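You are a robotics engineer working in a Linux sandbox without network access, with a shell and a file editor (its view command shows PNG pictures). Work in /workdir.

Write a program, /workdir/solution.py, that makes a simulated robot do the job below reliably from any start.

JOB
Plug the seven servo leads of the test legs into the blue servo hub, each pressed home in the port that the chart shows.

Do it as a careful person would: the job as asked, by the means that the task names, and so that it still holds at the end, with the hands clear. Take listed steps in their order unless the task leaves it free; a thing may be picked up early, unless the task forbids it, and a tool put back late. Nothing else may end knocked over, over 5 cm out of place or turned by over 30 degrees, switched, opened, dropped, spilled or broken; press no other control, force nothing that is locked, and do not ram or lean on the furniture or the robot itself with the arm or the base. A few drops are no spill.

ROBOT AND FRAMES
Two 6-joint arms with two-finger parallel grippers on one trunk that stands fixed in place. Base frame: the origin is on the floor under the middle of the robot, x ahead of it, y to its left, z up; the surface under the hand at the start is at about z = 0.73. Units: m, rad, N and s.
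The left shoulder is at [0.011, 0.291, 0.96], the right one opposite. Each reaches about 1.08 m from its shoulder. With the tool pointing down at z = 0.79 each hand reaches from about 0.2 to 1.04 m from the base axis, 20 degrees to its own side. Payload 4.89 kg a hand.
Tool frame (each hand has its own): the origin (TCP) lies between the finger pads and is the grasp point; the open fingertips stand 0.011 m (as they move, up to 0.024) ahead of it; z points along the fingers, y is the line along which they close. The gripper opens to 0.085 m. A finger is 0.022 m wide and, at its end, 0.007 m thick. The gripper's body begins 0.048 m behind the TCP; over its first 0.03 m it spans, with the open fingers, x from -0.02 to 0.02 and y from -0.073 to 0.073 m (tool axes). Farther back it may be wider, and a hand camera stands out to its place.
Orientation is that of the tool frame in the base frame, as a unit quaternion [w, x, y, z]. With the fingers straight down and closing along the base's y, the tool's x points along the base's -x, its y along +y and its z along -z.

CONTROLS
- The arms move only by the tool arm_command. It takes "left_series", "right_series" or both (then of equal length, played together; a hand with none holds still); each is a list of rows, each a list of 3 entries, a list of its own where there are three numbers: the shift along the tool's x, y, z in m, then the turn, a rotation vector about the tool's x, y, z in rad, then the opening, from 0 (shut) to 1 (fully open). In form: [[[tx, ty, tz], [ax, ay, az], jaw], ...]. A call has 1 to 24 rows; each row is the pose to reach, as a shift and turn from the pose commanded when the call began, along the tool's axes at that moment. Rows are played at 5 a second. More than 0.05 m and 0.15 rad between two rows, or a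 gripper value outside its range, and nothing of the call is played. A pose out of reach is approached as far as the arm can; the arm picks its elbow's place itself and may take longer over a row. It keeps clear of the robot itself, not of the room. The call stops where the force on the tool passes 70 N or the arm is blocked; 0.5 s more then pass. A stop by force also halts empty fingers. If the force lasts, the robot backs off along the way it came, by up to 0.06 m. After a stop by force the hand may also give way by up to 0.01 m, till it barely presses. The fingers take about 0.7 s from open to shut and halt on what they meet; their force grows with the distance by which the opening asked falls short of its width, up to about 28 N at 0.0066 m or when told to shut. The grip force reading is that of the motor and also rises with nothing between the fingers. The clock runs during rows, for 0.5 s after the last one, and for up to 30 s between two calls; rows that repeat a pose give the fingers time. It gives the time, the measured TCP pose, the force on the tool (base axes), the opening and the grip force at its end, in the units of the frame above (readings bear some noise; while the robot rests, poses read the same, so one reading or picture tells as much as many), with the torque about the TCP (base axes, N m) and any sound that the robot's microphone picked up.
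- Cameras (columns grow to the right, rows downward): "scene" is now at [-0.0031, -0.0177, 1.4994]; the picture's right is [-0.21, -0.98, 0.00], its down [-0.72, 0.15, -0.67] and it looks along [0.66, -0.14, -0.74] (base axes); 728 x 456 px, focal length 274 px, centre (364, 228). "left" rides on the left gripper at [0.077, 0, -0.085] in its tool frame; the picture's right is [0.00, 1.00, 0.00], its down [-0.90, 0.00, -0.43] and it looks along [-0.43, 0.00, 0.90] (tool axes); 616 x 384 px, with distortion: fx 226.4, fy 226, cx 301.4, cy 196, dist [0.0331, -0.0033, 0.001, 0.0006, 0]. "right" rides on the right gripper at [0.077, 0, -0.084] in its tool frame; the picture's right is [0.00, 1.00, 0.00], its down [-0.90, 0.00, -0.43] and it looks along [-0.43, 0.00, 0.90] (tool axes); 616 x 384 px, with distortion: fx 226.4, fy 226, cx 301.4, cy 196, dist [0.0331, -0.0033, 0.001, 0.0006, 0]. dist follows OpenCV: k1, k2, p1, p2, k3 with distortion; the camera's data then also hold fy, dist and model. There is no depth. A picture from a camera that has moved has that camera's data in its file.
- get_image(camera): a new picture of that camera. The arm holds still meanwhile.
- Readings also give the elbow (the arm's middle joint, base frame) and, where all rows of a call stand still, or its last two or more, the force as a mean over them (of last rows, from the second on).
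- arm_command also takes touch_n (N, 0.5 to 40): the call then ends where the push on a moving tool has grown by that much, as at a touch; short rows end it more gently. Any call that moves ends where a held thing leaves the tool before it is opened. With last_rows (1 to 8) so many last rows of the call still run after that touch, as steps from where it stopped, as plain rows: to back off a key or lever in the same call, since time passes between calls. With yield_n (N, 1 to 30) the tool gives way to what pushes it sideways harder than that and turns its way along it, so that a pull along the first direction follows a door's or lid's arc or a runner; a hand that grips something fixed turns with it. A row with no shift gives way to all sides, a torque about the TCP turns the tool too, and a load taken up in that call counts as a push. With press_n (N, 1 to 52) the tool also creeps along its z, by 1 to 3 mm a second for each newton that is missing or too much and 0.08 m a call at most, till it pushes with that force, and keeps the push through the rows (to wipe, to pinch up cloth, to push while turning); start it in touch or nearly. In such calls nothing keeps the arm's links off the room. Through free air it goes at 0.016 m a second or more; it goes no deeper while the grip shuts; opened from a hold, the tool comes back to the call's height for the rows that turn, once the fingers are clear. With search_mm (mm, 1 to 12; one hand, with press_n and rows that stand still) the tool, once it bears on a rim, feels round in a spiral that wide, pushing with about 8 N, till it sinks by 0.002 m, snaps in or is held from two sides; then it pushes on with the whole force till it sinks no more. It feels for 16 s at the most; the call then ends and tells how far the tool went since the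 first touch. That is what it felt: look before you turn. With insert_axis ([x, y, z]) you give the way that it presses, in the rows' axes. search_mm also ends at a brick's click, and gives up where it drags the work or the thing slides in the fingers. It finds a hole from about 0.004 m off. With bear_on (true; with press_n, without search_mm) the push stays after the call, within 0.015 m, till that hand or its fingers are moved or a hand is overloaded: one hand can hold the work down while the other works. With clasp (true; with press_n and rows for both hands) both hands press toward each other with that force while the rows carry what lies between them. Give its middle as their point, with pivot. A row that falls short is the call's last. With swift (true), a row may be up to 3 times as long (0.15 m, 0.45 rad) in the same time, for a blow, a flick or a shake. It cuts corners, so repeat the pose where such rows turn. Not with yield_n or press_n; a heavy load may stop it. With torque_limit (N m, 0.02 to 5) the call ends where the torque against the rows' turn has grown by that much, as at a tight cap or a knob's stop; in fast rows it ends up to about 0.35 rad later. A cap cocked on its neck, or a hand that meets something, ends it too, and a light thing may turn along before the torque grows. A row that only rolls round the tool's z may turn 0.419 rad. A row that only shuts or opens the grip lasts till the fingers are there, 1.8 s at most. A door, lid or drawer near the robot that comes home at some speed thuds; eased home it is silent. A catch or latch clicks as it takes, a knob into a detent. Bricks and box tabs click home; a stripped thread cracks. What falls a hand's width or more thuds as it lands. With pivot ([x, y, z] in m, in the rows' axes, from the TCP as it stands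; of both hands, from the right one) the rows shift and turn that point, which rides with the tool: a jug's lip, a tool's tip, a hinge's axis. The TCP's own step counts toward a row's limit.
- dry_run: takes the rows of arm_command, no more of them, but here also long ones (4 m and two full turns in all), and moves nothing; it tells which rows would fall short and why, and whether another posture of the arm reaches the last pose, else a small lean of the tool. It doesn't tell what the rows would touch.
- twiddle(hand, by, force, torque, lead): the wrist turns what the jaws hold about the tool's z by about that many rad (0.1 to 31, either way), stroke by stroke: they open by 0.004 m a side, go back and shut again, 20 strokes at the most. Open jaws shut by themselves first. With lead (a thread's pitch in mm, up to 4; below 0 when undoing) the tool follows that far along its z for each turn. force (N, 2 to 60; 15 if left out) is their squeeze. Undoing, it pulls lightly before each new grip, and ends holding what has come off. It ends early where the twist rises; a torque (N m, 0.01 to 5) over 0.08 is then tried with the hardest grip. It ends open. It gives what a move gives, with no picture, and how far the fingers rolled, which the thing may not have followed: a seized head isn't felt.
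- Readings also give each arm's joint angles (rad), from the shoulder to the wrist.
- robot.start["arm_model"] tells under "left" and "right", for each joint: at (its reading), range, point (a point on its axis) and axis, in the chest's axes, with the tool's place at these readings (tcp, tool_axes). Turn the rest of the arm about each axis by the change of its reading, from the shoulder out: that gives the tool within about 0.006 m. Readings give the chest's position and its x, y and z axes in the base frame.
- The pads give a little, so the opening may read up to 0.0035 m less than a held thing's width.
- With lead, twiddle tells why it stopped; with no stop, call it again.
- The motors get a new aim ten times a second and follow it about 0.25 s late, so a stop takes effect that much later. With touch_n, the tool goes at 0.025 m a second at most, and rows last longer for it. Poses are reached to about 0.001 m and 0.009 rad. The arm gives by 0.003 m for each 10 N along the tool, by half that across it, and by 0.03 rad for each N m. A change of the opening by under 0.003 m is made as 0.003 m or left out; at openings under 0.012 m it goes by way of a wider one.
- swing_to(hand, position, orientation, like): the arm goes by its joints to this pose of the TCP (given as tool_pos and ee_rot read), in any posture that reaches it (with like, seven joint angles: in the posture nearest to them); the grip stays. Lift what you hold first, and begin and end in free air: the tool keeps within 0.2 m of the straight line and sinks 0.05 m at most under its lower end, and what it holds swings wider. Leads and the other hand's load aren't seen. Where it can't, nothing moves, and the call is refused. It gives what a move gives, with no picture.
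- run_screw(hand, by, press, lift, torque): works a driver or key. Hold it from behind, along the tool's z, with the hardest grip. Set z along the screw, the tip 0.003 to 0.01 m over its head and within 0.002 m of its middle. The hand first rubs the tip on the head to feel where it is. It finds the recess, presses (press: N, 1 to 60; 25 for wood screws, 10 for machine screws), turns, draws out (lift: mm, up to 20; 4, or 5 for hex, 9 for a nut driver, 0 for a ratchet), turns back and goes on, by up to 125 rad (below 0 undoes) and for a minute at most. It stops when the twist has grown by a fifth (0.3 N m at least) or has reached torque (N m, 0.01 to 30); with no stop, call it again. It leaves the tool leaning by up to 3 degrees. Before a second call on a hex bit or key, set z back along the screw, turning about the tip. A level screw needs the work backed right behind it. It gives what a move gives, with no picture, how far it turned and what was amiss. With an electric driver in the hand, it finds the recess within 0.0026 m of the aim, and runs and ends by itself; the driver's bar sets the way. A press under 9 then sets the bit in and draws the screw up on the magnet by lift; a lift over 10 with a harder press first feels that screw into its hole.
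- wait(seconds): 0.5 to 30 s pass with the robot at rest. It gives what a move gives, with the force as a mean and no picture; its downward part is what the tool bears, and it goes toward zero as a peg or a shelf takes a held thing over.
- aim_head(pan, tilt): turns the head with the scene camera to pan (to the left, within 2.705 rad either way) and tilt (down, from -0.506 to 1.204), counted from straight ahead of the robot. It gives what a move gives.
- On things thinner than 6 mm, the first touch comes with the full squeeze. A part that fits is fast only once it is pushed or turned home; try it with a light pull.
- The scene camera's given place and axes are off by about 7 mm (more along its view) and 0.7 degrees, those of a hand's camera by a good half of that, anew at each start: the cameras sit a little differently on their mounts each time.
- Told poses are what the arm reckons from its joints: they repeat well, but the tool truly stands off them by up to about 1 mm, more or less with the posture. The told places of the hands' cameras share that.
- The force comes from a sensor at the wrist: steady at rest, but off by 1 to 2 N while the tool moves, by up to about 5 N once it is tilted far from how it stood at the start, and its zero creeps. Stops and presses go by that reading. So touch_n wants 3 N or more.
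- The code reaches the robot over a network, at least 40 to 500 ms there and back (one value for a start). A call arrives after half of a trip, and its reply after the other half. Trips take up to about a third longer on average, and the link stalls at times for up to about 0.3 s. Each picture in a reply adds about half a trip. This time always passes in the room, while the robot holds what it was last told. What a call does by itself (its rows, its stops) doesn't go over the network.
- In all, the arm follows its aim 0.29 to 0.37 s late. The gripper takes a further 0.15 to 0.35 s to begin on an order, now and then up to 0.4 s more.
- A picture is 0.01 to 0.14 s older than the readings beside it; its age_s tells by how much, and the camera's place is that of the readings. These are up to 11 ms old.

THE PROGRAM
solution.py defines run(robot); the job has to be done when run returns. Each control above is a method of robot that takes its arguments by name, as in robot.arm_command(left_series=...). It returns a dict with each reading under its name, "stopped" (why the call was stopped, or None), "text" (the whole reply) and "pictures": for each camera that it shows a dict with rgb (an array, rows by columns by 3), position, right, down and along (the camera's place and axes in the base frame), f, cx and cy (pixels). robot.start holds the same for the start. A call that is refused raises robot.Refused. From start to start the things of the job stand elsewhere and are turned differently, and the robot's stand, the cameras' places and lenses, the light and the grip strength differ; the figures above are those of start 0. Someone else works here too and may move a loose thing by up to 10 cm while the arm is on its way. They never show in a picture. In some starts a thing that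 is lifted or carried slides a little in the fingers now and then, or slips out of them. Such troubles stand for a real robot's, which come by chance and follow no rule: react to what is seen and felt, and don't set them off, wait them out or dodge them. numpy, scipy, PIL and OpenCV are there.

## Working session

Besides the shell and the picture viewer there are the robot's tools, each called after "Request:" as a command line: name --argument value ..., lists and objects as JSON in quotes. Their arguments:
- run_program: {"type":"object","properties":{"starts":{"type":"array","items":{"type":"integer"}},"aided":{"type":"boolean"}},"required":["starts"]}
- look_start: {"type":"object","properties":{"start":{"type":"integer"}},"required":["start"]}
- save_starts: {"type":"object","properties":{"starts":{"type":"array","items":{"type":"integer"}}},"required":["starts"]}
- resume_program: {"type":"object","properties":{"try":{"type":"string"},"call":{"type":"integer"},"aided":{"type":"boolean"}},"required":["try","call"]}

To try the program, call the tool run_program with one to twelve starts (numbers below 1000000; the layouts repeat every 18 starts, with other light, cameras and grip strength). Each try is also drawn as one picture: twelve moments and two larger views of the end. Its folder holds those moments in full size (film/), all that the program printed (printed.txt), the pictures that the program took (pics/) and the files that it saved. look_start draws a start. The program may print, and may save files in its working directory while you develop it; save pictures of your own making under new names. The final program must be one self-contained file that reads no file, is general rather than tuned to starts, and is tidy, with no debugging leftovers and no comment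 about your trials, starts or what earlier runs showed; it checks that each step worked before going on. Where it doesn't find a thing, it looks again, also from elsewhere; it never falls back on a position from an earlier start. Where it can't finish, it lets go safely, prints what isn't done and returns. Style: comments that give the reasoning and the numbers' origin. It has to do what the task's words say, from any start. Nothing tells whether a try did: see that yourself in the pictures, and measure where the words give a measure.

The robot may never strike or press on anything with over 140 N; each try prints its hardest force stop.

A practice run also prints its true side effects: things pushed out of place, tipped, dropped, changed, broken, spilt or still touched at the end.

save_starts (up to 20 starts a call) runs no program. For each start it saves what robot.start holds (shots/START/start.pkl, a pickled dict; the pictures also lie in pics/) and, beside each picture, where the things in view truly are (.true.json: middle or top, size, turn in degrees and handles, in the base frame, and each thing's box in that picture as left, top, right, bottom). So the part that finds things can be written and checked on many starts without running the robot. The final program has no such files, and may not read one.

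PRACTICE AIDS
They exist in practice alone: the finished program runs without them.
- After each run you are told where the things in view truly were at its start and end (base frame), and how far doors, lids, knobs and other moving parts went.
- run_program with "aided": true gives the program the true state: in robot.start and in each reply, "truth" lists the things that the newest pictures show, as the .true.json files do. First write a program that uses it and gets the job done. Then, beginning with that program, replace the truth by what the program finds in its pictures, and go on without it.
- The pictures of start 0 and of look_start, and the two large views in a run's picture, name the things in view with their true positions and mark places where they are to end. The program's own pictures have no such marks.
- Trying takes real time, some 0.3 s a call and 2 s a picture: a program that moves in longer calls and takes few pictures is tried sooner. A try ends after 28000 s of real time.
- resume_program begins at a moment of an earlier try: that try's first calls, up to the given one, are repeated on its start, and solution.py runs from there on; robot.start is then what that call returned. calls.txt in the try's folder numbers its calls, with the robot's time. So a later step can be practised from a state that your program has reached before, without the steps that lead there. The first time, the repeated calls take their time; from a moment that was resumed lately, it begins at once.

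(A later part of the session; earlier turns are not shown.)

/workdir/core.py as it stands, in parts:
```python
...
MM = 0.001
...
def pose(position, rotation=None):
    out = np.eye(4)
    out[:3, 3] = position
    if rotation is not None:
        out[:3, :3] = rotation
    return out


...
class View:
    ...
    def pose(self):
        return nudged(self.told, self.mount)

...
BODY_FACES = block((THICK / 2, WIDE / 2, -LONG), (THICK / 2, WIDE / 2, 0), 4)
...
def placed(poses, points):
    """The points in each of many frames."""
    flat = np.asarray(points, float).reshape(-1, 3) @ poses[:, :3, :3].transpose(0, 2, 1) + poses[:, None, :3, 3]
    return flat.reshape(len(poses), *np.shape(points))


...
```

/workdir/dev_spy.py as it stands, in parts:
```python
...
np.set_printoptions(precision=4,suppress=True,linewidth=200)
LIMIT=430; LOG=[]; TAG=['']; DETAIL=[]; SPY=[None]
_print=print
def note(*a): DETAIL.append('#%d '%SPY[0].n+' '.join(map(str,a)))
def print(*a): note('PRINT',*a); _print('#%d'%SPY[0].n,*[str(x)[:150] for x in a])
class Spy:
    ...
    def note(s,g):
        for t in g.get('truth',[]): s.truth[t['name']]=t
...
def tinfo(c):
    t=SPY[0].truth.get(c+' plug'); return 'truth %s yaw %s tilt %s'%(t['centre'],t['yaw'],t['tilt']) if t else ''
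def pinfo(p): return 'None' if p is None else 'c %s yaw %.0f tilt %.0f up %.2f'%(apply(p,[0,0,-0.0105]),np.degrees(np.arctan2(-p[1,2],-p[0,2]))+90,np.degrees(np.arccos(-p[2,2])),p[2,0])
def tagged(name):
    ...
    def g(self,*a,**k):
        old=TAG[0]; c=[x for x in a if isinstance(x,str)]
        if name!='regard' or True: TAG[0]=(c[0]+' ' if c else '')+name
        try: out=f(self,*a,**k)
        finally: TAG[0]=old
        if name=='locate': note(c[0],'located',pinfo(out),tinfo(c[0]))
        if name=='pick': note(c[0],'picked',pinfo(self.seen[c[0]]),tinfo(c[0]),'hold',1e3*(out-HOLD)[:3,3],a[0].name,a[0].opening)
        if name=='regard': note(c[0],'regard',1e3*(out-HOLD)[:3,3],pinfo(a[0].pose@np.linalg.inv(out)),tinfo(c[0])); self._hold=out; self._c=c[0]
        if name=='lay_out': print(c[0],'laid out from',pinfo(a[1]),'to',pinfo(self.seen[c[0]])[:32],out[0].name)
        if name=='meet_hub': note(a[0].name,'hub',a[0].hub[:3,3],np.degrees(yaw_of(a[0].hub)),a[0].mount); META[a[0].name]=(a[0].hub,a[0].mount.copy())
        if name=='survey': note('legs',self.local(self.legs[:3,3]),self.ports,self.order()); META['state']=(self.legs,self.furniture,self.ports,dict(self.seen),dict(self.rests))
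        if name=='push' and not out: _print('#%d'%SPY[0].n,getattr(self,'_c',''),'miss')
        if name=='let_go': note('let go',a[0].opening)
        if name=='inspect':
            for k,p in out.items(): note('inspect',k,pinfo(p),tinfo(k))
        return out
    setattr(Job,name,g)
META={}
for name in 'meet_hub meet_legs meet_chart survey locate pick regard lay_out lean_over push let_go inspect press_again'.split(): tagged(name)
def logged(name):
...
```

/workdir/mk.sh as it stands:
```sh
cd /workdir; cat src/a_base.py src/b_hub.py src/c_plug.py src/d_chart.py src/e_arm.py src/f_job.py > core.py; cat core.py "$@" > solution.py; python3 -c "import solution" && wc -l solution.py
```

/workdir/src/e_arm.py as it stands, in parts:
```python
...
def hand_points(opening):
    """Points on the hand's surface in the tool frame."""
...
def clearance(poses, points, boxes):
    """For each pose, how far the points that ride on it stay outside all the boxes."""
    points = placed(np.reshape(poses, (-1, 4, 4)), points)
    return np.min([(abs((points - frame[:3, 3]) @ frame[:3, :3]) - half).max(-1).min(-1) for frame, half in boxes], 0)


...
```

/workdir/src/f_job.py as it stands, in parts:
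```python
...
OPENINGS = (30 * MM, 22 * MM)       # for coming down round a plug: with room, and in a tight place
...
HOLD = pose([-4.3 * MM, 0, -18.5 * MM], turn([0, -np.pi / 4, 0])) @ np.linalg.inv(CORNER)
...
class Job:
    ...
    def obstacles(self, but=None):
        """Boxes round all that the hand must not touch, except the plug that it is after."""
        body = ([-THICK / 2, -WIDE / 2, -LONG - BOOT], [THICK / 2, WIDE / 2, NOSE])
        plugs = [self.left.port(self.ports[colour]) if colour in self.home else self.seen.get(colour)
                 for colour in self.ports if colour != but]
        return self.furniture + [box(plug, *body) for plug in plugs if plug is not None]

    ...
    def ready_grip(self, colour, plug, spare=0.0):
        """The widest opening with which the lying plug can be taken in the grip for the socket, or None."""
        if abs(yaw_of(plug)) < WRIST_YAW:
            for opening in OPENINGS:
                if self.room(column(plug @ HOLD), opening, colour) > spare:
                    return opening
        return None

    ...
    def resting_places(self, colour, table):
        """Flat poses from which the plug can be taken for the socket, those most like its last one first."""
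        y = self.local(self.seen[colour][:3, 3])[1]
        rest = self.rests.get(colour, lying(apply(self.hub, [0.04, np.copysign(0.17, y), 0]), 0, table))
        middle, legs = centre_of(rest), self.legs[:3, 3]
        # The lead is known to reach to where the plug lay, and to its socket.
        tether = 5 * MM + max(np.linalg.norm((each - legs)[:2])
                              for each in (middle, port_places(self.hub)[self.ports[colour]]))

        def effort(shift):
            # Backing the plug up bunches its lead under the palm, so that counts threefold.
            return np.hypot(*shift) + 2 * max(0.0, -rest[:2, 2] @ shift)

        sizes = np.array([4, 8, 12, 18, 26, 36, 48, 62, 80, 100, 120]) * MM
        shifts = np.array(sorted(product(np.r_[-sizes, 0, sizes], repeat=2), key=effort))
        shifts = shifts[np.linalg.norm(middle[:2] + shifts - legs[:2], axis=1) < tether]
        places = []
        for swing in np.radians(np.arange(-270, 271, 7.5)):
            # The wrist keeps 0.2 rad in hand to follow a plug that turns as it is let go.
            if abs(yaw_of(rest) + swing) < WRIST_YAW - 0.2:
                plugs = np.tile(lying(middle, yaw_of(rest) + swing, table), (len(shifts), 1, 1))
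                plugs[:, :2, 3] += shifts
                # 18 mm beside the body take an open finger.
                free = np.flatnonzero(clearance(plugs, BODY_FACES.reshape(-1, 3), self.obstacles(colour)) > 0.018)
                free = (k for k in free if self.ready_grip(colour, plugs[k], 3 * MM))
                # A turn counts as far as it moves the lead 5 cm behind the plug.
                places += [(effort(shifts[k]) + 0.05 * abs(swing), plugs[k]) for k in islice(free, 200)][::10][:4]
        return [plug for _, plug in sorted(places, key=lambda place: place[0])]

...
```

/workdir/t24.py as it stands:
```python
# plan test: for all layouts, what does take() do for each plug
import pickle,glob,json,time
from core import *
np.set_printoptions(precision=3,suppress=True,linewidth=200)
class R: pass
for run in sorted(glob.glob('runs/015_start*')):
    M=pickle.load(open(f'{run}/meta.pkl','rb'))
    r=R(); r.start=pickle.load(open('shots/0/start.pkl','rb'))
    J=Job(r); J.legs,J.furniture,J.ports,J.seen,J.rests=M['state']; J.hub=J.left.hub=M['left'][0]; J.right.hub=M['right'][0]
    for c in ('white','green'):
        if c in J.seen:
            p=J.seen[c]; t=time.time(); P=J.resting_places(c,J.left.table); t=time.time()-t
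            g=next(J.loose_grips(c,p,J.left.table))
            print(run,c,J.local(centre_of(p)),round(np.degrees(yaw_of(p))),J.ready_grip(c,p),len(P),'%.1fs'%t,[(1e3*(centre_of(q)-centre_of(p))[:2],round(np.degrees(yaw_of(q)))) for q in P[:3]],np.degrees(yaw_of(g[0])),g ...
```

```bash
cd /workdir; python3 - <<'E'
def sub(path, old, new):
    s=open(path).read(); assert s.count(old)==1,(path,old,s.count(old)); open(path,'w').write(s.replace(old,new))
sub('src/f_job.py','''plugs[k]) for k in islice(free, 200)][::10][:4]''','''plugs[k]) for k in islice(free, 0, 31, 10)]''')
sub('dev_spy.py','''            for k,p in out.items(): note('inspect',k,pinfo(p),tinfo(k))
''','''            print('rises',' '.join('%s %.1f'%(c[0],r/MM) for c,r in out.items()))
        if name=='touch_hub': note('touch %.1f'%(1e3*(out[2,3]-a[1][2,3])),'slide %.1f'%(1e3*((out@a[2])[2,3]-(a[1]@HOLD)[2,3]))); self._port=out
''')
sub('dev_spy.py','''lean_over push let_go''','''lean_over touch_hub push let_go''')
sub('dev_spy.py','''self._hold=out; self._c=c[0]''','''self._hold=out; self._c=c[0]; k and note('rise %.1f'%(1e3*((a[0].pose@np.linalg.inv(out))[2,3]-self._port[2,3])))''')
sub('dev_spy.py','''if name=='lay_out': print(c[0],'laid out from',pinfo(a[1]),'to',pinfo(self.seen[c[0]])[:32],out[0].name)''','''if name=='lay_out': (note if c[0]=='white' and not a[2] else print)(c[0],'laid out from',pinfo(a[1]),'to',pinfo(self.seen[c[0]])[:42],out[0].name)''')
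sub('dev_spy.py','''LIMIT=430''','''LIMIT=470''')
E
sh mk.sh; sed -i 's/015_start/016_start/' t24.py; python3 t24.py
```

```text
1363 solution.py
runs/016_start0 white [ 0.077  0.026 -0.025] -82 0.03 70 20.2s [(array([-4.,  0.]), -82), (array([0., 0.]), -90), (array([0., 0.]), -97)] -82.18205710086791 [-1.     0.756] 0.03
runs/016_start0 green [ 0.004 -0.172 -0.025] 5 0.03 92 6.9s [(array([0., 0.]), 5), (array([0., 0.]), -3), (array([ 0., -4.]), 12)] 4.839084709444136 [-1.     0.756] 0.03
runs/016_start11 white [ 0.076  0.002 -0.025] -93 0.03 83 20.4s [(array([0., 0.]), -93), (array([0., 0.]), -101), (array([0., 0.]), -86)] -93.49181218206718 [-1.     0.755] 0.03
runs/016_start11 green [-0.059 -0.136 -0.025] 5 None 82 6.0s [(array([0., 0.]), -18), (array([ 0., -8.]), -10), (array([  4., -12.]), -3)] 4.543184239884421 [-1.     0.755] 0.03
runs/016_start2 white [ 0.086  0.061 -0.025] -83 None 74 18.0s [(array([-4., -0.]), -90), (array([-12.,   0.]), -83), (array([0., 0.]), -98)] -82.86461668671777 [-0.94   0.758] 0.03
runs/016_start2 green [-0.077 -0.191 -0.025] -2 0.03 112 2.3s [(array([0., 0.]), -2), (array([0., 0.]), -10), (array([0., 0.]), 5)] -2.479219250033564 [-1.     0.756] 0.03
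runs/016_start3 white [ 0.093  0.056 -0.025] -84 None 46 20.7s [(array([0., 0.]), -99), (array([-8.,  0.]), -91), (array([-18.,   0.]), -84)] -83.92975227492718 [-0.985  0.759] 0.03
runs/016_start3 green [-0.052 -0.166 -0.025] 1 0.03 97 5.2s [(array([0., 0.]), 1), (array([0., 0.]), -6), (array([0., 0.]), 9)] 1.2588410627544115 [-1.     0.756] 0.03
runs/016_start4 white [ 0.065  0.063 -0.025] -86 0.03 51 17.4s [(array([0., 0.]), -86), (array([0., 0.]), -78), (array([4., 0.]), -93)] -85.66200093859158 [-1.     0.755] 0.03
runs/016_start4 green [-0.017 -0.174 -0.025] 1 0.03 89 6.0s [(array([0., 0.]), 1), (array([0., 0.]), -7), (array([0., 0.]), 8)] 0.544384381732783 [-1.     0.755] 0.03
runs/016_start6 white [ 0.081  0.039 -0.026] -94 0.03 71 20.2s [(array([0., 0.]), -94), (array([ 0., -0.]), -101), (array([-8.,  0.]), -94)] -93.87403873122341 [-1.     0.756] 0.03
runs/016_start6 green [-0.057 -0.17  -0.026] -5 0.03 106 5.4s [(array([0., 0.]), -5), (array([0., 0.]), -12), (array([0., 0.]), 3)] -4.5832774038493005 [-1.     0.756] 0.03
runs/016_start8 white [ 0.073 -0.005 -0.025] -94 0.03 66 19.8s [(array([0., 0.]), -94), (array([0., 0.]), -101), (array([0., 0.]), -86)] -93.50882580787942 [-1.     0.755] 0.03
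runs/016_start8 green [-0.053 -0.176 -0.025] -4 0.03 106 5.2s [(array([0., 0.]), -4), (array([0., 0.]), -12), (array([0., 0.]), 3)] -4.115398020614712 [-1.     0.755] 0.03
runs/016_start9 white [ 0.056  0.044 -0.025] -87 0.022 61 15.6s [(array([8., 0.]), -87), (array([4., 0.]), -80), (array([0., 0.]), -72)] -87.23118790732639 [-1.     0.755] 0.03
runs/016_start9 green [-0.037 -0.166 -0.025] -1 0.03 92 5.6s [(array([0., 0.]), -1), (array([0., 0.]), -9), (array([0., 0.]), 6)] -1.3174446427192608 [-1.     0.755] 0.03
```

```bash
cd /workdir; python3 - <<'E'
def sub(path, old, new):
    s=open(path).read(); assert s.count(old)==1,(path,old,s.count(old)); open(path,'w').write(s.replace(old,new))
sub('src/f_job.py','''                # 18 mm beside the body take an open finger.
                free = np.flatnonzero(clearance(plugs, BODY_FACES.reshape(-1, 3), self.obstacles(colour)) > 0.018)
                free = (k for k in free if self.ready_grip(colour, plugs[k], 3 * MM))
''','''                # A quick sieve first: 18 mm beside the body take an open finger, and part of the hand must fit.
                sieve = ((clearance(plugs, BODY_FACES.reshape(-1, 3), obstacles) > 0.018)
                         & (clearance(plugs @ HOLD, hand_points(OPENINGS[1])[::5], obstacles) > 3 * MM))
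                free = (k for k in np.flatnonzero(sieve) if self.ready_grip(colour, plugs[k], 3 * MM))
''')
sub('src/f_job.py','''        places = []
        for swing''','''        places, obstacles = [], self.obstacles(colour)
        for swing''')
sub('src/e_arm.py','''    points = placed(np.reshape(poses, (-1, 4, 4)), points)
    return np.min([(abs((points - frame[:3, 3]) @ frame[:3, :3]) - half).max(-1).min(-1) for frame, half in boxes], 0)
''','''    poses, points = np.reshape(poses, (-1, 4, 4)), np.vstack([np.transpose(points), np.ones(len(points))])
    return np.min([(abs(np.linalg.inv(frame)[:3] @ poses @ points) - half[:, None]).max(1).min(1)
                   for frame, half in boxes], 0)
''')
E
sh mk.sh; python3 t24.py | cut -c1-170 | grep white; sh mk.sh dev_spy.py
```

```text
1365 solution.py
runs/016_start0 white [ 0.077  0.026 -0.025] -82 0.03 70 1.0s [(array([-4.,  0.]), -82), (array([0., 0.]), -90), (array([0., 0.]), -97)] -82.18205710086791 [-1.     0.756
runs/016_start11 white [ 0.076  0.002 -0.025] -93 0.03 83 1.1s [(array([0., 0.]), -93), (array([0., 0.]), -101), (array([0., 0.]), -86)] -93.49181218206718 [-1.     0.755
runs/016_start2 white [ 0.086  0.061 -0.025] -83 None 74 0.7s [(array([-4., -0.]), -90), (array([-12.,   0.]), -83), (array([0., 0.]), -98)] -82.86461668671777 [-0.94   0
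runs/016_start3 white [ 0.093  0.056 -0.025] -84 None 46 0.5s [(array([0., 0.]), -99), (array([-8.,  0.]), -91), (array([-18.,   0.]), -84)] -83.92975227492718 [-0.985  0
runs/016_start4 white [ 0.065  0.063 -0.025] -86 0.03 51 0.6s [(array([0., 0.]), -86), (array([0., 0.]), -78), (array([4., 0.]), -93)] -85.66200093859158 [-1.     0.755] 
runs/016_start6 white [ 0.081  0.039 -0.026] -94 0.03 71 0.8s [(array([0., 0.]), -94), (array([ 0., -0.]), -101), (array([-8.,  0.]), -94)] -93.87403873122341 [-1.     0.
runs/016_start8 white [ 0.073 -0.005 -0.025] -94 0.03 66 0.7s [(array([0., 0.]), -94), (array([0., 0.]), -101), (array([0., 0.]), -86)] -93.50882580787942 [-1.     0.755]
runs/016_start9 white [ 0.056  0.044 -0.025] -87 0.022 61 0.7s [(array([8., 0.]), -87), (array([4., 0.]), -80), (array([0., 0.]), -72)] -87.23118790732639 [-1.     0.755]
1442 solution.py
```

Request:
run_program --starts '[3,6,8,9,11,10,12,14,15,17]' --aided true

```text
start 3: the program ran to its end; ended at 906 s after 472 calls; force stops 0; side effects: none; picture: runs/019_start3/film.png
truly, at the start (base frame, m): red lead middle [0.656, 0.077, 0.759]; red plug middle [0.51, 0.203, 0.735], turned 84.0 degrees; yellow lead middle [0.626, 0.055, 0.748]; yellow plug middle [0.499, 0.155, 0.735], turned 95.0 degrees; blue lead middle [0.633, 0.019, 0.735]; blue plug middle [0.511, 0.075, 0.735], turned 85.0 degrees; white lead middle [0.677, -0.104, 0.779]; white plug middle [0.649, -0.043, 0.735], turned 6.0 degrees; green lead middle [0.629, -0.216, 0.735]; green plug middle [0.503, -0.265, 0.735], turned 90.0 degrees; orange lead middle [0.656, -0.248, 0.747]; orange plug middle [0.533, -0.313, 0.735], turned 89.0 degrees; purple lead middle [0.686, -0.276, 0.759]; purple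 plug middle [0.565, -0.385, 0.735], turned 83.0 degrees; port chart middle [0.787, 0.271, 0.815], turned -87.0 degrees; mini servo middle [0.526, -0.56, 0.749], turned -99.0 degrees
truly, at the end (base frame, m): red lead middle [0.645, -0.009, 0.789]; red plug middle [0.556, -0.044, 0.77], turned 90.0 degrees; yellow lead middle [0.617, -0.079, 0.774]; yellow plug middle [0.556, -0.156, 0.77], turned 90.0 degrees; blue lead middle [0.633, 0.019, 0.735]; blue plug middle [0.511, 0.075, 0.735], turned 85.0 degrees; white lead middle [0.687, -0.155, 0.805]; white plug middle [0.622, -0.158, 0.744], turned 90.0 degrees; green lead middle [0.617, -0.136, 0.769]; green plug middle [0.556, -0.073, 0.771], turned 90.0 degrees; orange lead middle [0.642, -0.21, 0.772]; orange plug middle [0.556, -0.184, 0.771], turned 90.0 degrees; purple lead middle [0.632, -0.177, 0.783]; purple plug middle [0.556, -0.1, 0.771], turned 90.0 degrees; mini servo middle [0.526, -0.56, 0.749], turned -99.0 degrees; mini servo middle [0.584, -0.56, 0.749], turned -78.0 degrees
#80 white plug: it does not go in; laying it down for a new grip
#100 white laid out from c [ 0.6511 -0.0716  0.7391] yaw 16 tilt 77 up 0.98 to c [ 0.6473 -0.0716  0.7369] yaw -6 tilt 90 right
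#103 white plug: the hand has no room to lean
#119 white laid out from c [ 0.6479 -0.081   0.7402] yaw 20 tilt 70 up 0.94 to c [ 0.63   -0.0809  0.7369] yaw 5 tilt 90  right
#135 white laid out from c [ 0.6327 -0.0743  0.7401] yaw 27 tilt 70 up 0.94 to c [ 0.6208 -0.0742  0.7369] yaw 12 tilt 90 right
#160 white miss
#166 white miss
#179 white miss
#189 white plug: it does not go in; laying it down for a new grip
#208 white laid out from c [ 0.6254 -0.0842  0.7456] yaw 9 tilt 80 up 0.19 to c [ 0.6287 -0.1942  0.7369] yaw 19 tilt 90 right
#311 white laid out from c [ 0.6414 -0.1815  0.7369] yaw 51 tilt 90 up 1.00 to c [ 0.6294 -0.1815  0.7369] yaw 51 tilt 90 right
#320 white plug: the fingers shut to 11.2 mm
ile "solution.py", line 1260, in connect
    plug = self.locate(colour)
  File "solution.py", line 1397, in g
    try: out=f(self,*a,**k)
             ~^^^^^^^^^^^^^
  File "solution.py", line 949, in locate
    arm, views = self.look_down(middle, yaw)
                 ~~~~~~~~~~~~~~^^^^^^^^^^^^^
  File "solution.py", line 935, in look_down
    arm.move(goals[1])
    ~~~~~~~~^^^^^^^^^^
  File "solution.py", line 714, in move
    self.play(part + part[-1:], **options)
    ~~~~~~~~~^^^^^^^^^^^^^^^^^^^^^^^^^^^^^
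  File "solution.py", line 700, in play
    self.reply = self.robot.arm_command(**self.rows(poses), **options)
                 ~~~~~~~~~~~~~~~~~~~~~~^^^^^^^^^^^^^^^^^^^^^^^^^^^^^^^
  File "solution.py", line 1380, in f
    if s.n>LIMIT and TAG[0]!='end': raise KeyError('too many calls')
                                    ^^^^^^^^^^^^^^^^^^^^^^^^^^^^^^^^
KeyError: 'too many calls'

start 6: the program ran to its end; ended at 706 s after 391 calls; force stops 0; side effects: none; picture: runs/019_start6/film.png
truly, at the start (base frame, m): red lead middle [0.705, 0.22, 0.759]; red plug middle [0.549, 0.316, 0.735], turned 93.0 degrees; yellow lead middle [0.701, 0.201, 0.747]; yellow plug middle [0.578, 0.268, 0.735], turned 96.0 degrees; blue lead middle [0.67, 0.157, 0.735]; blue plug middle [0.539, 0.19, 0.735], turned 95.0 degrees; white lead middle [0.717, 0.036, 0.779]; white plug middle [0.686, 0.091, 0.735], turned -3.0 degrees; green lead middle [0.674, -0.065, 0.735]; green plug middle [0.547, -0.119, 0.735], turned 85.0 degrees; orange lead middle [0.702, -0.098, 0.747]; orange plug middle [0.577, -0.162, 0.735], turned 92.0 degrees; purple lead middle [0.713, -0.119, 0.759]; purple plug middle [0.562, -0.206, 0.735], turned 86.0 degrees; mini servo middle [0.576, -0.41, 0.749], turned -99.0 degrees; port chart middle [0.906, 0.267, 0.815], turned -87.0 degrees
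truly, at the end (base frame, m): red lead middle [0.706, 0.144, 0.783]; red plug middle [0.606, 0.106, 0.77], turned 90.0 degrees; yellow lead middle [0.655, 0.084, 0.777]; yellow plug middle [0.606, -0.006, 0.77], turned 90.0 degrees; blue lead middle [0.684, 0.141, 0.767]; blue plug middle [0.606, 0.134, 0.77], turned 90.0 degrees; white lead middle [0.669, 0.056, 0.821]; white plug middle [0.607, 0.023, 0.771], turned -90.0 degrees; green lead middle [0.669, 0.015, 0.772]; green plug middle [0.606, 0.077, 0.771], turned 90.0 degrees; orange lead middle [0.697, -0.06, 0.771]; orange plug middle [0.606, -0.034, 0.77], turned 90.0 degrees; purple lead middle [0.683, -0.029, 0.781]; purple plug middle [0.606, 0.05, 0.77], turned 90.0 degrees; mini servo middle [0.576, -0.41, 0.749], turned -99.0 degrees; mini servo middle [0.57, -0.485, 0.749], turned -84.0 degrees
#81 white plug: it does not go in; laying it down for a new grip
#101 white laid out from c [0.6863 0.0903 0.7368] yaw 22 tilt 86 up 1.00 to c [0.6865 0.0904 0.7361] yaw -0 tilt 90 up right
#129 white miss
#136 white plug: it does not go in; laying it down for a new grip
#141  heard thud
#160 white laid out from c [0.6644 0.1463 0.7434] yaw 8 tilt 86 up 0.24 to c [0.6781 0.1376 0.7361] yaw 127 tilt 90 u left
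#172 white plug: the fingers shut to 0.0 mm
#187 white laid out from c [0.675  0.1476 0.7388] yaw 70 tilt 74 up 0.96 to c [0.667  0.1593 0.7361] yaw 107 tilt 90 u left
#389 rises y -0.8 o -0.8 p -0.3 g 0.9 w 0.1 b 0.2 r 0.1
#390 All seven leads are plugged in.

start 8: the program ran to its end; ended at 501 s after 279 calls; force stops 0; side effects: none; picture: runs/019_start8/film.png
truly, at the start (base frame, m): red lead middle [0.656, 0.227, 0.759]; red plug middle [0.511, 0.345, 0.735], turned 92.0 degrees; yellow lead middle [0.652, 0.206, 0.747]; yellow plug middle [0.534, 0.3, 0.735], turned 87.0 degrees; blue lead middle [0.614, 0.159, 0.735]; blue plug middle [0.48, 0.215, 0.735], turned 95.0 degrees; white lead middle [0.666, 0.013, 0.781]; white plug middle [0.628, 0.047, 0.735], turned -4.0 degrees; green lead middle [0.627, -0.068, 0.735]; green plug middle [0.502, -0.125, 0.735], turned 85.0 degrees; orange lead middle [0.659, -0.105, 0.747]; orange plug middle [0.544, -0.189, 0.735], turned 88.0 degrees; purple lead middle [0.674, -0.126, 0.759]; purple plug middle [0.538, -0.242, 0.735], turned 96.0 degrees; port chart middle [0.784, 0.338, 0.815], turned -94.0 degrees; mini servo middle [0.584, -0.41, 0.749], turned -78.0 degrees
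truly, at the end (base frame, m): red lead middle [0.658, 0.144, 0.787]; red plug middle [0.556, 0.105, 0.771], turned 91.0 degrees; yellow lead middle [0.603, 0.084, 0.782]; yellow plug middle [0.556, -0.006, 0.77], turned 91.0 degrees; blue lead middle [0.634, 0.137, 0.77]; blue plug middle [0.556, 0.134, 0.77], turned 91.0 degrees; white lead middle [0.632, 0.024, 0.816]; white plug middle [0.556, 0.022, 0.77], turned 90.0 degrees; green lead middle [0.623, 0.02, 0.78]; green plug middle [0.556, 0.078, 0.77], turned 90.0 degrees; orange lead middle [0.64, -0.054, 0.775]; orange plug middle [0.556, -0.034, 0.77], turned 90.0 degrees; purple lead middle [0.631, -0.028, 0.783]; purple plug middle [0.556, 0.05, 0.77], turned 90.0 degrees; mini servo middle [0.526, -0.41, 0.749], turned -99.0 degrees; mini servo middle [0.52, -0.485, 0.749], turned -84.0 degrees
#257 blue plug: it stands proud; drawing it out again
#258  heard pop
#277 rises w -1.2 y -0.3 p -0.4 b 0.1 r 0.2 g 0.1 o -0.5
#278 All seven leads are plugged in.

start 9: the program ran to its end; ended at 488 s after 273 calls; force stops 0; side effects: none; picture: runs/019_start9/film.png
truly, at the start (base frame, m): red lead middle [0.715, 0.081, 0.759]; red plug middle [0.581, 0.213, 0.735], turned 87.0 degrees; yellow lead middle [0.711, 0.059, 0.747]; yellow plug middle [0.602, 0.161, 0.735], turned 85.0 degrees; blue lead middle [0.676, 0.026, 0.736]; blue plug middle [0.559, 0.118, 0.735], turned 86.0 degrees; white lead middle [0.708, -0.109, 0.779]; white plug middle [0.662, -0.053, 0.735], turned 3.0 degrees; green lead middle [0.688, -0.218, 0.735]; green plug middle [0.569, -0.264, 0.735], turned 88.0 degrees; orange lead middle [0.71, -0.254, 0.747]; orange plug middle [0.595, -0.33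, 0.735], turned 83.0 degrees; purple lead middle [0.736, -0.272, 0.758]; purple plug middle [0.608, -0.381, 0.735], turned 96.0 degrees; mini servo middle [0.692, -0.56, 0.749], turned -82.0 degrees; mini servo middle [0.634, -0.56, 0.749], turned -78.0 degrees
truly, at the end (base frame, m): red lead middle [0.711, -0.004, 0.786]; red plug middle [0.606, -0.044, 0.771], turned 91.0 degrees; yellow lead middle [0.654, -0.067, 0.781]; yellow plug middle [0.606, -0.156, 0.771], turned 90.0 degrees; blue lead middle [0.686, -0.014, 0.769]; blue plug middle [0.606, -0.016, 0.77], turned 91.0 degrees; white lead middle [0.682, -0.123, 0.812]; white plug middle [0.606, -0.127, 0.771], turned 90.0 degrees; green lead middle [0.67, -0.135, 0.78]; green plug middle [0.607, -0.072, 0.771], turned 90.0 degrees; orange lead middle [0.69, -0.205, 0.775]; orange plug middle [0.606, -0.185, 0.771], turned 90.0 degrees; purple lead middle [0.682, -0.177, 0.784]; purple plug middle [0.606, -0.1, 0.77], turned 90.0 degrees; mini servo middle [0.576, -0.56, 0.749], turned -99.0 degrees; mini servo middle [0.634, -0.56, 0.749], turned -78.0 degrees
#113 green miss
#271 rises o 0.4 y -0.1 b 0.1 p -0.2 g 1.3 r 0.1 w -0.2
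#272 All seven leads are plugged in.

start 11: the program ran to its end; ended at 440 s after 275 calls; force stops 0; side effects: none; picture: runs/019_start11/film.png
truly, at the start (base frame, m): red lead middle [0.686, 0.121, 0.758]; red plug middle [0.557, 0.225, 0.735], turned 86.0 degrees; yellow lead middle [0.621, 0.106, 0.749]; yellow plug middle [0.499, 0.219, 0.735], turned 92.0 degrees; blue lead middle [0.612, 0.068, 0.738]; blue plug middle [0.485, 0.152, 0.735], turned 91.0 degrees; white lead middle [0.668, -0.085, 0.781]; white plug middle [0.631, -0.048, 0.735], turned -3.0 degrees; green lead middle [0.625, -0.157, 0.735]; green plug middle [0.497, -0.188, 0.735], turned 94.0 degrees; orange lead middle [0.674, -0.195, 0.747]; orange plug middle [0.565, -0.252, 0.735], turned 90.0 degrees; purple lead middle [0.679, -0.233, 0.759]; purple plug middle [0.552, -0.37, 0.735], turned 93.0 degrees; mini servo middle [0.526, -0.51, 0.749], turned -99.0 degrees; mini servo middle [0.584, -0.51, 0.749], turned -78.0 degrees
truly, at the end (base frame, m): red lead middle [0.655, 0.049, 0.781]; red plug middle [0.556, 0.006, 0.771], turned 90.0 degrees; yellow lead middle [0.613, -0.03, 0.776]; yellow plug middle [0.556, -0.106, 0.77], turned 90.0 degrees; blue lead middle [0.63, 0.037, 0.761]; blue plug middle [0.556, 0.034, 0.77], turned 90.0 degrees; white lead middle [0.628, -0.081, 0.814]; white plug middle [0.556, -0.077, 0.771], turned 91.0 degrees; green lead middle [0.618, -0.088, 0.779]; green plug middle [0.556, -0.023, 0.771], turned 89.0 degrees; orange lead middle [0.638, -0.156, 0.771]; orange plug middle [0.556, -0.134, 0.77], turned 91.0 degrees; purple lead middle [0.638, -0.126, 0.786]; purple plug middle [0.556, -0.05, 0.77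], turned 90.0 degrees; mini servo middle [0.526, -0.51, 0.749], turned -99.0 degrees; mini servo middle [0.584, -0.51, 0.749], turned -78.0 degrees
#100 green laid out from c [ 0.4966 -0.1869  0.7352] yaw 94 tilt 90 up 1.00 to c [ 0.4966 -0.1867  0.7356] yaw 72 tilt 90 right
#273 rises y 0.0 g 0.8 p 0.1 b 0.7 o -0.2 r 0.8 w -0.4
#274 All seven leads are plugged in.

start 10: the program ran to its end; ended at 672 s after 326 calls; force stops 0; side effects: none; picture: runs/019_start10/film.png
truly, at the start (base frame, m): red lead middle [0.727, 0.081, 0.759]; red plug middle [0.601, 0.211, 0.735], turned 90.0 degrees; yellow lead middle [0.718, 0.052, 0.747]; yellow plug middle [0.606, 0.136, 0.735], turned 82.0 degrees; blue lead middle [0.668, 0.01, 0.735]; blue plug middle [0.532, 0.062, 0.735], turned 84.0 degrees; white lead middle [0.722, -0.094, 0.779]; white plug middle [0.695, -0.026, 0.735], turned 5.0 degrees; green lead middle [0.676, -0.21, 0.735]; green plug middle [0.548, -0.242, 0.735], turned 84.0 degrees; orange lead middle [0.681, -0.248, 0.747]; orange plug middle [0.544, -0.329, 0.735], turned 95.0 degrees; purple lead middle [0.724, -0.272, 0.759]; purple plug middle [0.586, -0.372, 0.735], turned 89.0 degrees; mini servo middle [0.692, -0.56, 0.749], turned -82.0 degrees; mini servo middle [0.634, -0.56, 0.749], turned -78.0 degrees
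truly, at the end (base frame, m): red lead middle [0.692, -0.043, 0.794]; red plug middle [0.607, -0.044, 0.771], turned 90.0 degrees; yellow lead middle [0.669, -0.067, 0.77]; yellow plug middle [0.606, -0.156, 0.77], turned 91.0 degrees; blue lead middle [0.691, -0.013, 0.773]; blue plug middle [0.607, -0.016, 0.771], turned 90.0 degrees; white lead middle [0.681, -0.128, 0.81]; white plug middle [0.606, -0.127, 0.771], turned 90.0 degrees; green lead middle [0.667, -0.138, 0.777]; green plug middle [0.606, -0.073, 0.771], turned 91.0 degrees; orange lead middle [0.689, -0.206, 0.773]; orange plug middle [0.606, -0.185, 0.771], turned 90.0 degrees; purple lead middle [0.682, -0.178, 0.783]; purple plug middle [0.606, -0.1, 0.77], turned 90.0 degrees; mini servo middle [0.576, -0.56, 0.749], turned -99.0 degrees; mini servo middle [0.634, -0.56, 0.749], turned -78.0 degrees
#66 white plug: the hand has no room to lean
#82 white laid out from c [ 0.692  -0.0255  0.7358] yaw -1 tilt 90 up 1.00 to c [ 0.692  -0.0255  0.7358] yaw -1 tilt 90 right
#85 white plug: the hand has no room to lean
#101 white laid out from c [ 0.693  -0.0255  0.7358] yaw 2 tilt 90 up 1.00 to c [ 0.685  -0.0135  0.7358] yaw 2 tilt 90  right
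#117 white laid out from c [ 0.6869 -0.014   0.7358] yaw 2 tilt 90 up 1.00 to c [ 0.6749 -0.014   0.7358] yaw 2 tilt 90  right
#281 red miss
#324 rises w -0.4 o 0.3 p -0.1 b 1.0 y -0.1 r 0.5 g 0.6
#325 All seven leads are plugged in.

start 12: the program ran to its end; ended at 774 s after 472 calls; force stops 0; side effects: wr right hip lead is still touched; picture: runs/019_start12/film.png
truly, at the start (base frame, m): red lead middle [0.733, 0.18, 0.759]; red plug middle [0.615, 0.315, 0.735], turned 85.0 degrees; yellow lead middle [0.721, 0.153, 0.747]; yellow plug middle [0.611, 0.226, 0.735], turned 97.0 degrees; blue lead middle [0.665, 0.107, 0.735]; blue plug middle [0.531, 0.152, 0.735], turned 95.0 degrees; white lead middle [0.724, -0.021, 0.779]; white plug middle [0.685, 0.024, 0.735], turned 8.0 degrees; green lead middle [0.698, -0.119, 0.735]; green plug middle [0.587, -0.154, 0.735], turned 83.0 degrees; orange lead middle [0.718, -0.159, 0.747]; orange plug middle [0.613, -0.254, 0.735], turned 85.0 degrees; purple lead middle [0.699, -0.172, 0.76]; purple plug middle [0.544, -0.278, 0.735], turned 95.0 degrees; port chart middle [0.903, 0.289, 0.815], turned -84.0 degrees; mini servo middle [0.634, -0.46, 0.749], turned -78.0 degrees
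truly, at the end (base frame, m): red lead middle [0.692, 0.096, 0.783]; red plug middle [0.606, 0.056, 0.77], turned 90.0 degrees; yellow lead middle [0.656, 0.034, 0.777]; yellow plug middle [0.606, -0.056, 0.77], turned 90.0 degrees; blue lead middle [0.665, 0.107, 0.735]; blue plug middle [0.531, 0.152, 0.735], turned 95.0 degrees; white lead middle [0.728, -0.06, 0.805]; white plug middle [0.665, -0.056, 0.744], turned 72.0 degrees; green lead middle [0.666, -0.04, 0.765]; green plug middle [0.606, 0.027, 0.771], turned 90.0 degrees; orange lead middle [0.69, -0.103, 0.777]; orange plug middle [0.606, -0.084, 0.771], turned 91.0 degrees; purple lead middle [0.674, -0.075, 0.782]; purple plug middle [0.607, 0.0, 0.771], turned 90.0 degrees; mini servo middle [0.576, -0.46, 0.749], turned -99.0 degrees; mini servo middle [0.57, -0.535, 0.749], turned -84.0 degrees
#67 white plug: the hand has no room to lean
#87 white laid out from c [ 0.6598 -0.0542  0.7382] yaw 66 tilt 79 up 0.98 to c [ 0.66   -0.054   0.7362] yaw 28 tilt 90 right
#98 white plug: the fingers shut to 0.0 mm
#113 white laid out from c [ 0.7062 -0.1074  0.7396] yaw 81 tilt 70 up 0.94 to c [ 0.7022 -0.1254  0.7362] yaw 81 tilt 90 right
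#144 white miss
#158 white miss
#166 white miss
#179 white miss
#181 white plug: it does not go in; laying it down for a new grip
#198 white laid out from c [ 0.708  -0.1164  0.74  ] yaw 103 tilt 68 up 0.93 to c [ 0.7079 -0.1343  0.7362] yaw 88 tilt 90 right
#230 white miss
#240 white plug: it does not go in; laying it down for a new grip
#257 white laid out from c [ 0.7049 -0.1223  0.7393] yaw 93 tilt 72 up 0.95 to c [ 0.7009 -0.1342  0.7362] yaw 78 tilt 90 right
#264 white plug: the fingers shut to 11.2 mm
#267 right hand: a pose is out of reach
#268 right hand: a pose is out of reach
#269 right hand: a pose is out of reach
#271 white plug: a pose is out of reach
#272 right hand: a pose is out of reach
#273 right hand: a pose is out of reach
#274 right hand: a pose is out of reach
#276 green plug: a pose is out of reach
#331 purple miss
#340 purple plug: it stands proud; drawing it out again
#341  heard pop
#351 purple miss
#443 red miss
#449 red miss
rn arm, self.pick(arm, colour, plug)
                ~~~~~~~~~^^^^^^^^^^^^^^^^^^^
  File "solution.py", line 1397, in g
    try: out=f(self,*a,**k)
             ~^^^^^^^^^^^^^
  File "solution.py", line 1020, in pick
    self.close_on(arm, tool, (WIDE - 1.5 * MM, WIDE + 1.2 * MM))
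    ~~~~~~~~~~~~~^^^^^^^^^^^^^^^^^^^^^^^^^^^^^^^^^^^^^^^^^^^^^^^
  File "solution.py", line 991, in close_on
    arm.grip(0)
    ~~~~~~~~^^^
  File "solution.py", line 736, in grip
    self.play([self.aim])
    ~~~~~~~~~^^^^^^^^^^^^
  File "solution.py", line 700, in play
    self.reply = self.robot.arm_command(**self.rows(poses), **options)
                 ~~~~~~~~~~~~~~~~~~~~~~^^^^^^^^^^^^^^^^^^^^^^^^^^^^^^^
  File "solution.py", line 1380, in f
    if s.n>LIMIT and TAG[0]!='end': raise KeyError('too many calls')
                                    ^^^^^^^^^^^^^^^^^^^^^^^^^^^^^^^^
KeyError: 'too many calls'

start 14: the program ran to its end; ended at 476 s after 268 calls; force stops 0; side effects: none; picture: runs/019_start14/film.png
truly, at the start (base frame, m): red lead middle [0.714, 0.133, 0.759]; red plug middle [0.584, 0.267, 0.735], turned 92.0 degrees; yellow lead middle [0.712, 0.11, 0.747]; yellow plug middle [0.605, 0.207, 0.735], turned 95.0 degrees; blue lead middle [0.667, 0.063, 0.735]; blue plug middle [0.537, 0.129, 0.735], turned 88.0 degrees; white lead middle [0.711, -0.076, 0.78]; white plug middle [0.669, -0.034, 0.735], turned -1.0 degrees; green lead middle [0.674, -0.172, 0.736]; green plug middle [0.553, -0.253, 0.735], turned 89.0 degrees; orange lead middle [0.702, -0.206, 0.747]; orange plug middle [0.583, -0.298, 0.735], turned 91.0 degrees; purple lead middle [0.723, -0.227, 0.759]; purple plug middle [0.586, -0.337, 0.735], turned 83.0 degrees; port chart middle [0.864, 0.221, 0.815], turned -97.0 degrees; mini servo middle [0.634, -0.51, 0.749], turned -78.0 degrees
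truly, at the end (base frame, m): red lead middle [0.694, 0.04, 0.792]; red plug middle [0.606, 0.005, 0.771], turned 91.0 degrees; yellow lead middle [0.654, -0.016, 0.79]; yellow plug middle [0.606, -0.106, 0.77], turned 90.0 degrees; blue lead middle [0.686, 0.034, 0.775]; blue plug middle [0.606, 0.034, 0.77], turned 90.0 degrees; white lead middle [0.682, -0.075, 0.815]; white plug middle [0.606, -0.077, 0.771], turned 90.0 degrees; green lead middle [0.675, -0.078, 0.778]; green plug middle [0.606, -0.023, 0.771], turned 89.0 degrees; orange lead middle [0.691, -0.153, 0.776]; orange plug middle [0.606, -0.134, 0.77], turned 90.0 degrees; purple lead middle [0.682, -0.127, 0.785]; purple plug middle [0.606, -0.05, 0.77], turned 90.0 degrees; mini servo middle [0.576, -0.51, 0.749], turned -99.0 degrees; mini servo middle [0.634, -0.51, 0.749], turned -78.0 degrees
#266 rises b 0.0 r 0.1 o -0.8 w -1.2 g -0.4 y -0.6 p -1.0
#267 All seven leads are plugged in.

start 15: the program ran to its end; ended at 546 s after 273 calls; force stops 0; side effects: none; picture: runs/019_start15/film.png
truly, at the start (base frame, m): red lead middle [0.704, 0.173, 0.759]; red plug middle [0.552, 0.278, 0.735], turned 96.0 degrees; yellow lead middle [0.699, 0.153, 0.747]; yellow plug middle [0.575, 0.237, 0.735], turned 86.0 degrees; blue lead middle [0.676, 0.118, 0.735]; blue plug middle [0.551, 0.177, 0.735], turned 95.0 degrees; white lead middle [0.707, -0.022, 0.78]; white plug middle [0.666, 0.026, 0.735], turned -5.0 degrees; green lead middle [0.695, -0.128, 0.735]; green plug middle [0.585, -0.196, 0.735], turned 86.0 degrees; orange lead middle [0.71, -0.156, 0.747]; orange plug middle [0.597, -0.245, 0.735], turned 89.0 degrees; purple lead middle [0.707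, -0.186, 0.761]; purple plug middle [0.574, -0.322, 0.735], turned 85.0 degrees; mini servo middle [0.576, -0.46, 0.749], turned -99.0 degrees; mini servo middle [0.634, -0.46, 0.749], turned -78.0 degrees
truly, at the end (base frame, m): red lead middle [0.712, 0.095, 0.786]; red plug middle [0.606, 0.056, 0.771], turned 91.0 degrees; yellow lead middle [0.655, 0.034, 0.778]; yellow plug middle [0.606, -0.056, 0.77], turned 90.0 degrees; blue lead middle [0.685, 0.088, 0.769]; blue plug middle [0.606, 0.084, 0.771], turned 90.0 degrees; white lead middle [0.681, -0.026, 0.816]; white plug middle [0.606, -0.027, 0.771], turned 90.0 degrees; green lead middle [0.672, -0.033, 0.78]; green plug middle [0.606, 0.027, 0.771], turned 89.0 degrees; orange lead middle [0.695, -0.104, 0.774]; orange plug middle [0.606, -0.084, 0.771], turned 90.0 degrees; purple lead middle [0.695, -0.072, 0.788]; purple plug middle [0.606, 0.0, 0.77], turned 90.0 degrees; mini servo middle [0.576, -0.46, 0.749], turned -99.0 degrees; mini servo middle [0.57, -0.535, 0.749], turned -84.0 degrees
#271 rises b 0.7 w -0.3 r 0.5 g 0.6 o 0.2 y -0.2 p 0.0
#272 All seven leads are plugged in.

start 17: the program ran to its end; ended at 499 s after 288 calls; force stops 0; side effects: none; picture: runs/019_start17/film.png
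truly, at the start (base frame, m): red lead middle [0.741, 0.172, 0.758]; red plug middle [0.616, 0.28, 0.735], turned 85.0 degrees; yellow lead middle [0.707, 0.149, 0.747]; yellow plug middle [0.584, 0.221, 0.735], turned 83.0 degrees; blue lead middle [0.664, 0.108, 0.735]; blue plug middle [0.53, 0.162, 0.735], turned 91.0 degrees; white lead middle [0.707, 0.0, 0.78]; white plug middle [0.661, 0.063, 0.735], turned 5.0 degrees; green lead middle [0.67, -0.11, 0.735]; green plug middle [0.538, -0.16, 0.735], turned 92.0 degrees; orange lead middle [0.679, -0.148, 0.747]; orange plug middle [0.542, -0.228, 0.735], turned 93.0 degrees; purple lead middle [0.724, -0.174, 0.759]; purple plug middle [0.586, -0.277, 0.735], turned 87.0 degrees; mini servo middle [0.634, -0.46, 0.749], turned -78.0 degrees; mini servo middle [0.692, -0.46, 0.749], turned -82.0 degrees
truly, at the end (base frame, m): red lead middle [0.705, 0.098, 0.783]; red plug middle [0.606, 0.056, 0.771], turned 90.0 degrees; yellow lead middle [0.655, 0.034, 0.778]; yellow plug middle [0.606, -0.056, 0.77], turned 91.0 degrees; blue lead middle [0.681, 0.09, 0.764]; blue plug middle [0.606, 0.084, 0.77], turned 90.0 degrees; white lead middle [0.682, -0.024, 0.811]; white plug middle [0.606, -0.026, 0.771], turned 90.0 degrees; green lead middle [0.671, -0.034, 0.778]; green plug middle [0.606, 0.028, 0.771], turned 89.0 degrees; orange lead middle [0.687, -0.109, 0.773]; orange plug middle [0.606, -0.085, 0.771], turned 91.0 degrees; purple lead middle [0.69, -0.078, 0.785]; purple plug middle [0.606, 0.0, 0.77], turned 91.0 degrees; mini servo middle [0.576, -0.46, 0.749], turned -99.0 degrees; mini servo middle [0.57, -0.535, 0.749], turned -84.0 degrees
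#217 red laid out from c [0.6156 0.2801 0.7355] yaw 85 tilt 90 up 1.00 to c [0.6076 0.2801 0.7355] yaw 85 tilt 90 up left
#266 blue plug: it stands proud; drawing it out again
#267  heard pop
#286 rises g -0.1 b 0.6 p -0.1 o 0.8 y -0.0 r 0.7 w -0.1
#287 All seven leads are plugged in.
```

```bash
cd /workdir; for s in 3 6 10 12; do echo == $s; grep -n "white\|touch\|stop stopped" runs/019_start$s/detail.txt | awk -F'[:# ]' '$3>52 && $3<125' | grep -v "find_\|PRINT white laid" | cut -d: -f2- | cut -c1-190; done
```

```text
== 3
#55 white located c [ 0.6491 -0.0425  0.7369] yaw 5 tilt 90 up 1.00 truth [0.649, -0.043, 0.735] yaw 6.0 tilt 90
#63 white laid out from c [ 0.6491 -0.0425  0.7369] yaw 5 tilt 90 up 1.00 to c [ 0.6492 -0.0425  0.7369] yaw -10 tilt 9 right
#74 white picked c [ 0.6507 -0.053   0.7359] yaw -10 tilt 90 up 1.00 truth [0.65, -0.052, 0.735] yaw -2.0 tilt 90 hold [0.4094 0.     0.1725] right 0.0151
#78 white regard [ 0.4094 -2.2063  7.1051] c [ 0.5429 -0.1258  0.8107] yaw 106 tilt 0 up 0.00 truth [0.544, -0.128, 0.81] yaw 90.0 tilt 0
#80 touch 0.5 slide -6.6
#80 PRINT white plug: it does not go in; laying it down for a new grip
#91 white located c [ 0.6511 -0.0716  0.7391] yaw 16 tilt 77 up 0.98 truth [0.651, -0.072, 0.74] yaw 21.0 tilt 71
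#103 heard None stop stopped in row 11 (right hand): the force on the tool changed by as much as was asked; the commanded pose now lies on th
#103 PRINT white plug: the hand has no room to lean
#110 white located c [ 0.6479 -0.081   0.7402] yaw 20 tilt 70 up 0.94 truth [0.647, -0.081, 0.741] yaw 23.0 tilt 65
== 6
#55 white located c [0.6856 0.0917 0.7361] yaw -4 tilt 90 up 1.00 truth [0.686, 0.091, 0.735] yaw -3.0 tilt 90
#64 white laid out from c [0.6856 0.0917 0.7361] yaw -4 tilt 90 up 1.00 to c [0.6856 0.0917 0.7361] yaw -4 tilt 90 up right
#75 white picked c [0.6896 0.07   0.7349] yaw -4 tilt 90 up 1.00 truth [0.688, 0.071, 0.735] yaw -3.0 tilt 90 hold [ 0.8292  0.     -0.1026] right 0.015
#79 white regard [ 0.8292 -0.1828 11.6336] c [0.5928 0.0219 0.8143] yaw 64 tilt 0 up 0.00 truth [0.591, 0.022, 0.815] yaw 89.0 tilt 1
#81 touch 1.8 slide -9.8
#81 PRINT white plug: it does not go in; laying it down for a new grip
#92 white located c [0.6863 0.0903 0.7368] yaw 22 tilt 86 up 1.00 truth [0.687, 0.089, 0.738] yaw 23.0 tilt 80
#108 white picked c [0.6863 0.0921 0.7349] yaw -0 tilt 90 up 1.00 truth [0.685, 0.092, 0.738] yaw 14.0 tilt 80 hold [0.2292 0.     0.2761] right 0.015
#112 white regard [ 0.2292  0.3125 -3.8374] c [0.5926 0.021  0.7983] yaw 240 tilt 0 up -0.00 truth [0.59, 0.022, 0.8] yaw 89.0 tilt 10
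#115 touch -1.6 slide 2.3
== 10
#55 white located c [ 0.6956 -0.0257  0.7358] yaw 5 tilt 90 up 1.00 truth [0.695, -0.026, 0.735] yaw 5.0 tilt 90
#63 heard None stop stopped in row 3 (right hand): the force on the tool changed by as much as was asked; the commanded pose now lies on the
#63 white laid out from c [ 0.6956 -0.0257  0.7358] yaw 5 tilt 90 up 1.00 to c [ 0.6917 -0.0257  0.7358] yaw -2 tilt 90 right
#66 heard None stop stopped in row 9 (right hand): the force on the tool changed by as much as was asked; the commanded pose now lies on the
#66 PRINT white plug: the hand has no room to lean
#73 white located c [ 0.692  -0.0255  0.7358] yaw -1 tilt 90 up 1.00 truth [0.691, -0.025, 0.735] yaw -1.0 tilt 90
#85 heard None stop stopped in row 6 (right hand): the force on the tool changed by as much as was asked; the commanded pose now lies on the
#85 PRINT white plug: the hand has no room to lean
#92 white located c [ 0.693  -0.0255  0.7358] yaw 2 tilt 90 up 1.00 truth [0.692, -0.025, 0.735] yaw 2.0 tilt 90
#109 white located c [ 0.6869 -0.014   0.7358] yaw 2 tilt 90 up 1.00 truth [0.686, -0.014, 0.735] yaw 3.0 tilt 90
#124 white picked c [ 0.6762 -0.0146  0.7357] yaw 8 tilt 90 up 1.00 truth [0.676, -0.014, 0.735] yaw 8.0 tilt 90 hold [ 0.3665  0.     -0.4266] right 0.0151
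== 12
#55 white located c [0.6855 0.0246 0.7362] yaw 8 tilt 90 up 1.00 truth [0.685, 0.024, 0.735] yaw 8.0 tilt 90
#64 white laid out from c [0.6855 0.0246 0.7362] yaw 8 tilt 90 up 1.00 to c [0.6815 0.0246 0.7362] yaw 8 tilt 90 up  right
#67 heard None stop stopped in row 11 (right hand): the force on the tool changed by as much as was asked; the commanded pose now lies on th
#67 PRINT white plug: the hand has no room to lean
#80 white located c [ 0.6598 -0.0542  0.7382] yaw 66 tilt 79 up 0.98 truth [0.659, -0.053, 0.74] yaw 71.0 tilt 79
#98 PRINT white plug: the fingers shut to 0.0 mm
#106 white located c [ 0.7062 -0.1074  0.7396] yaw 81 tilt 70 up 0.94 truth [0.706, -0.106, 0.74] yaw 84.0 tilt 70
#124 white picked c [ 0.6883 -0.1313  0.7364] yaw 81 tilt 90 up 1.00 truth [0.689, -0.13, 0.737] yaw 103.0 tilt 78 hold [0.1485 0.     0.357 ] right 0.0152
```

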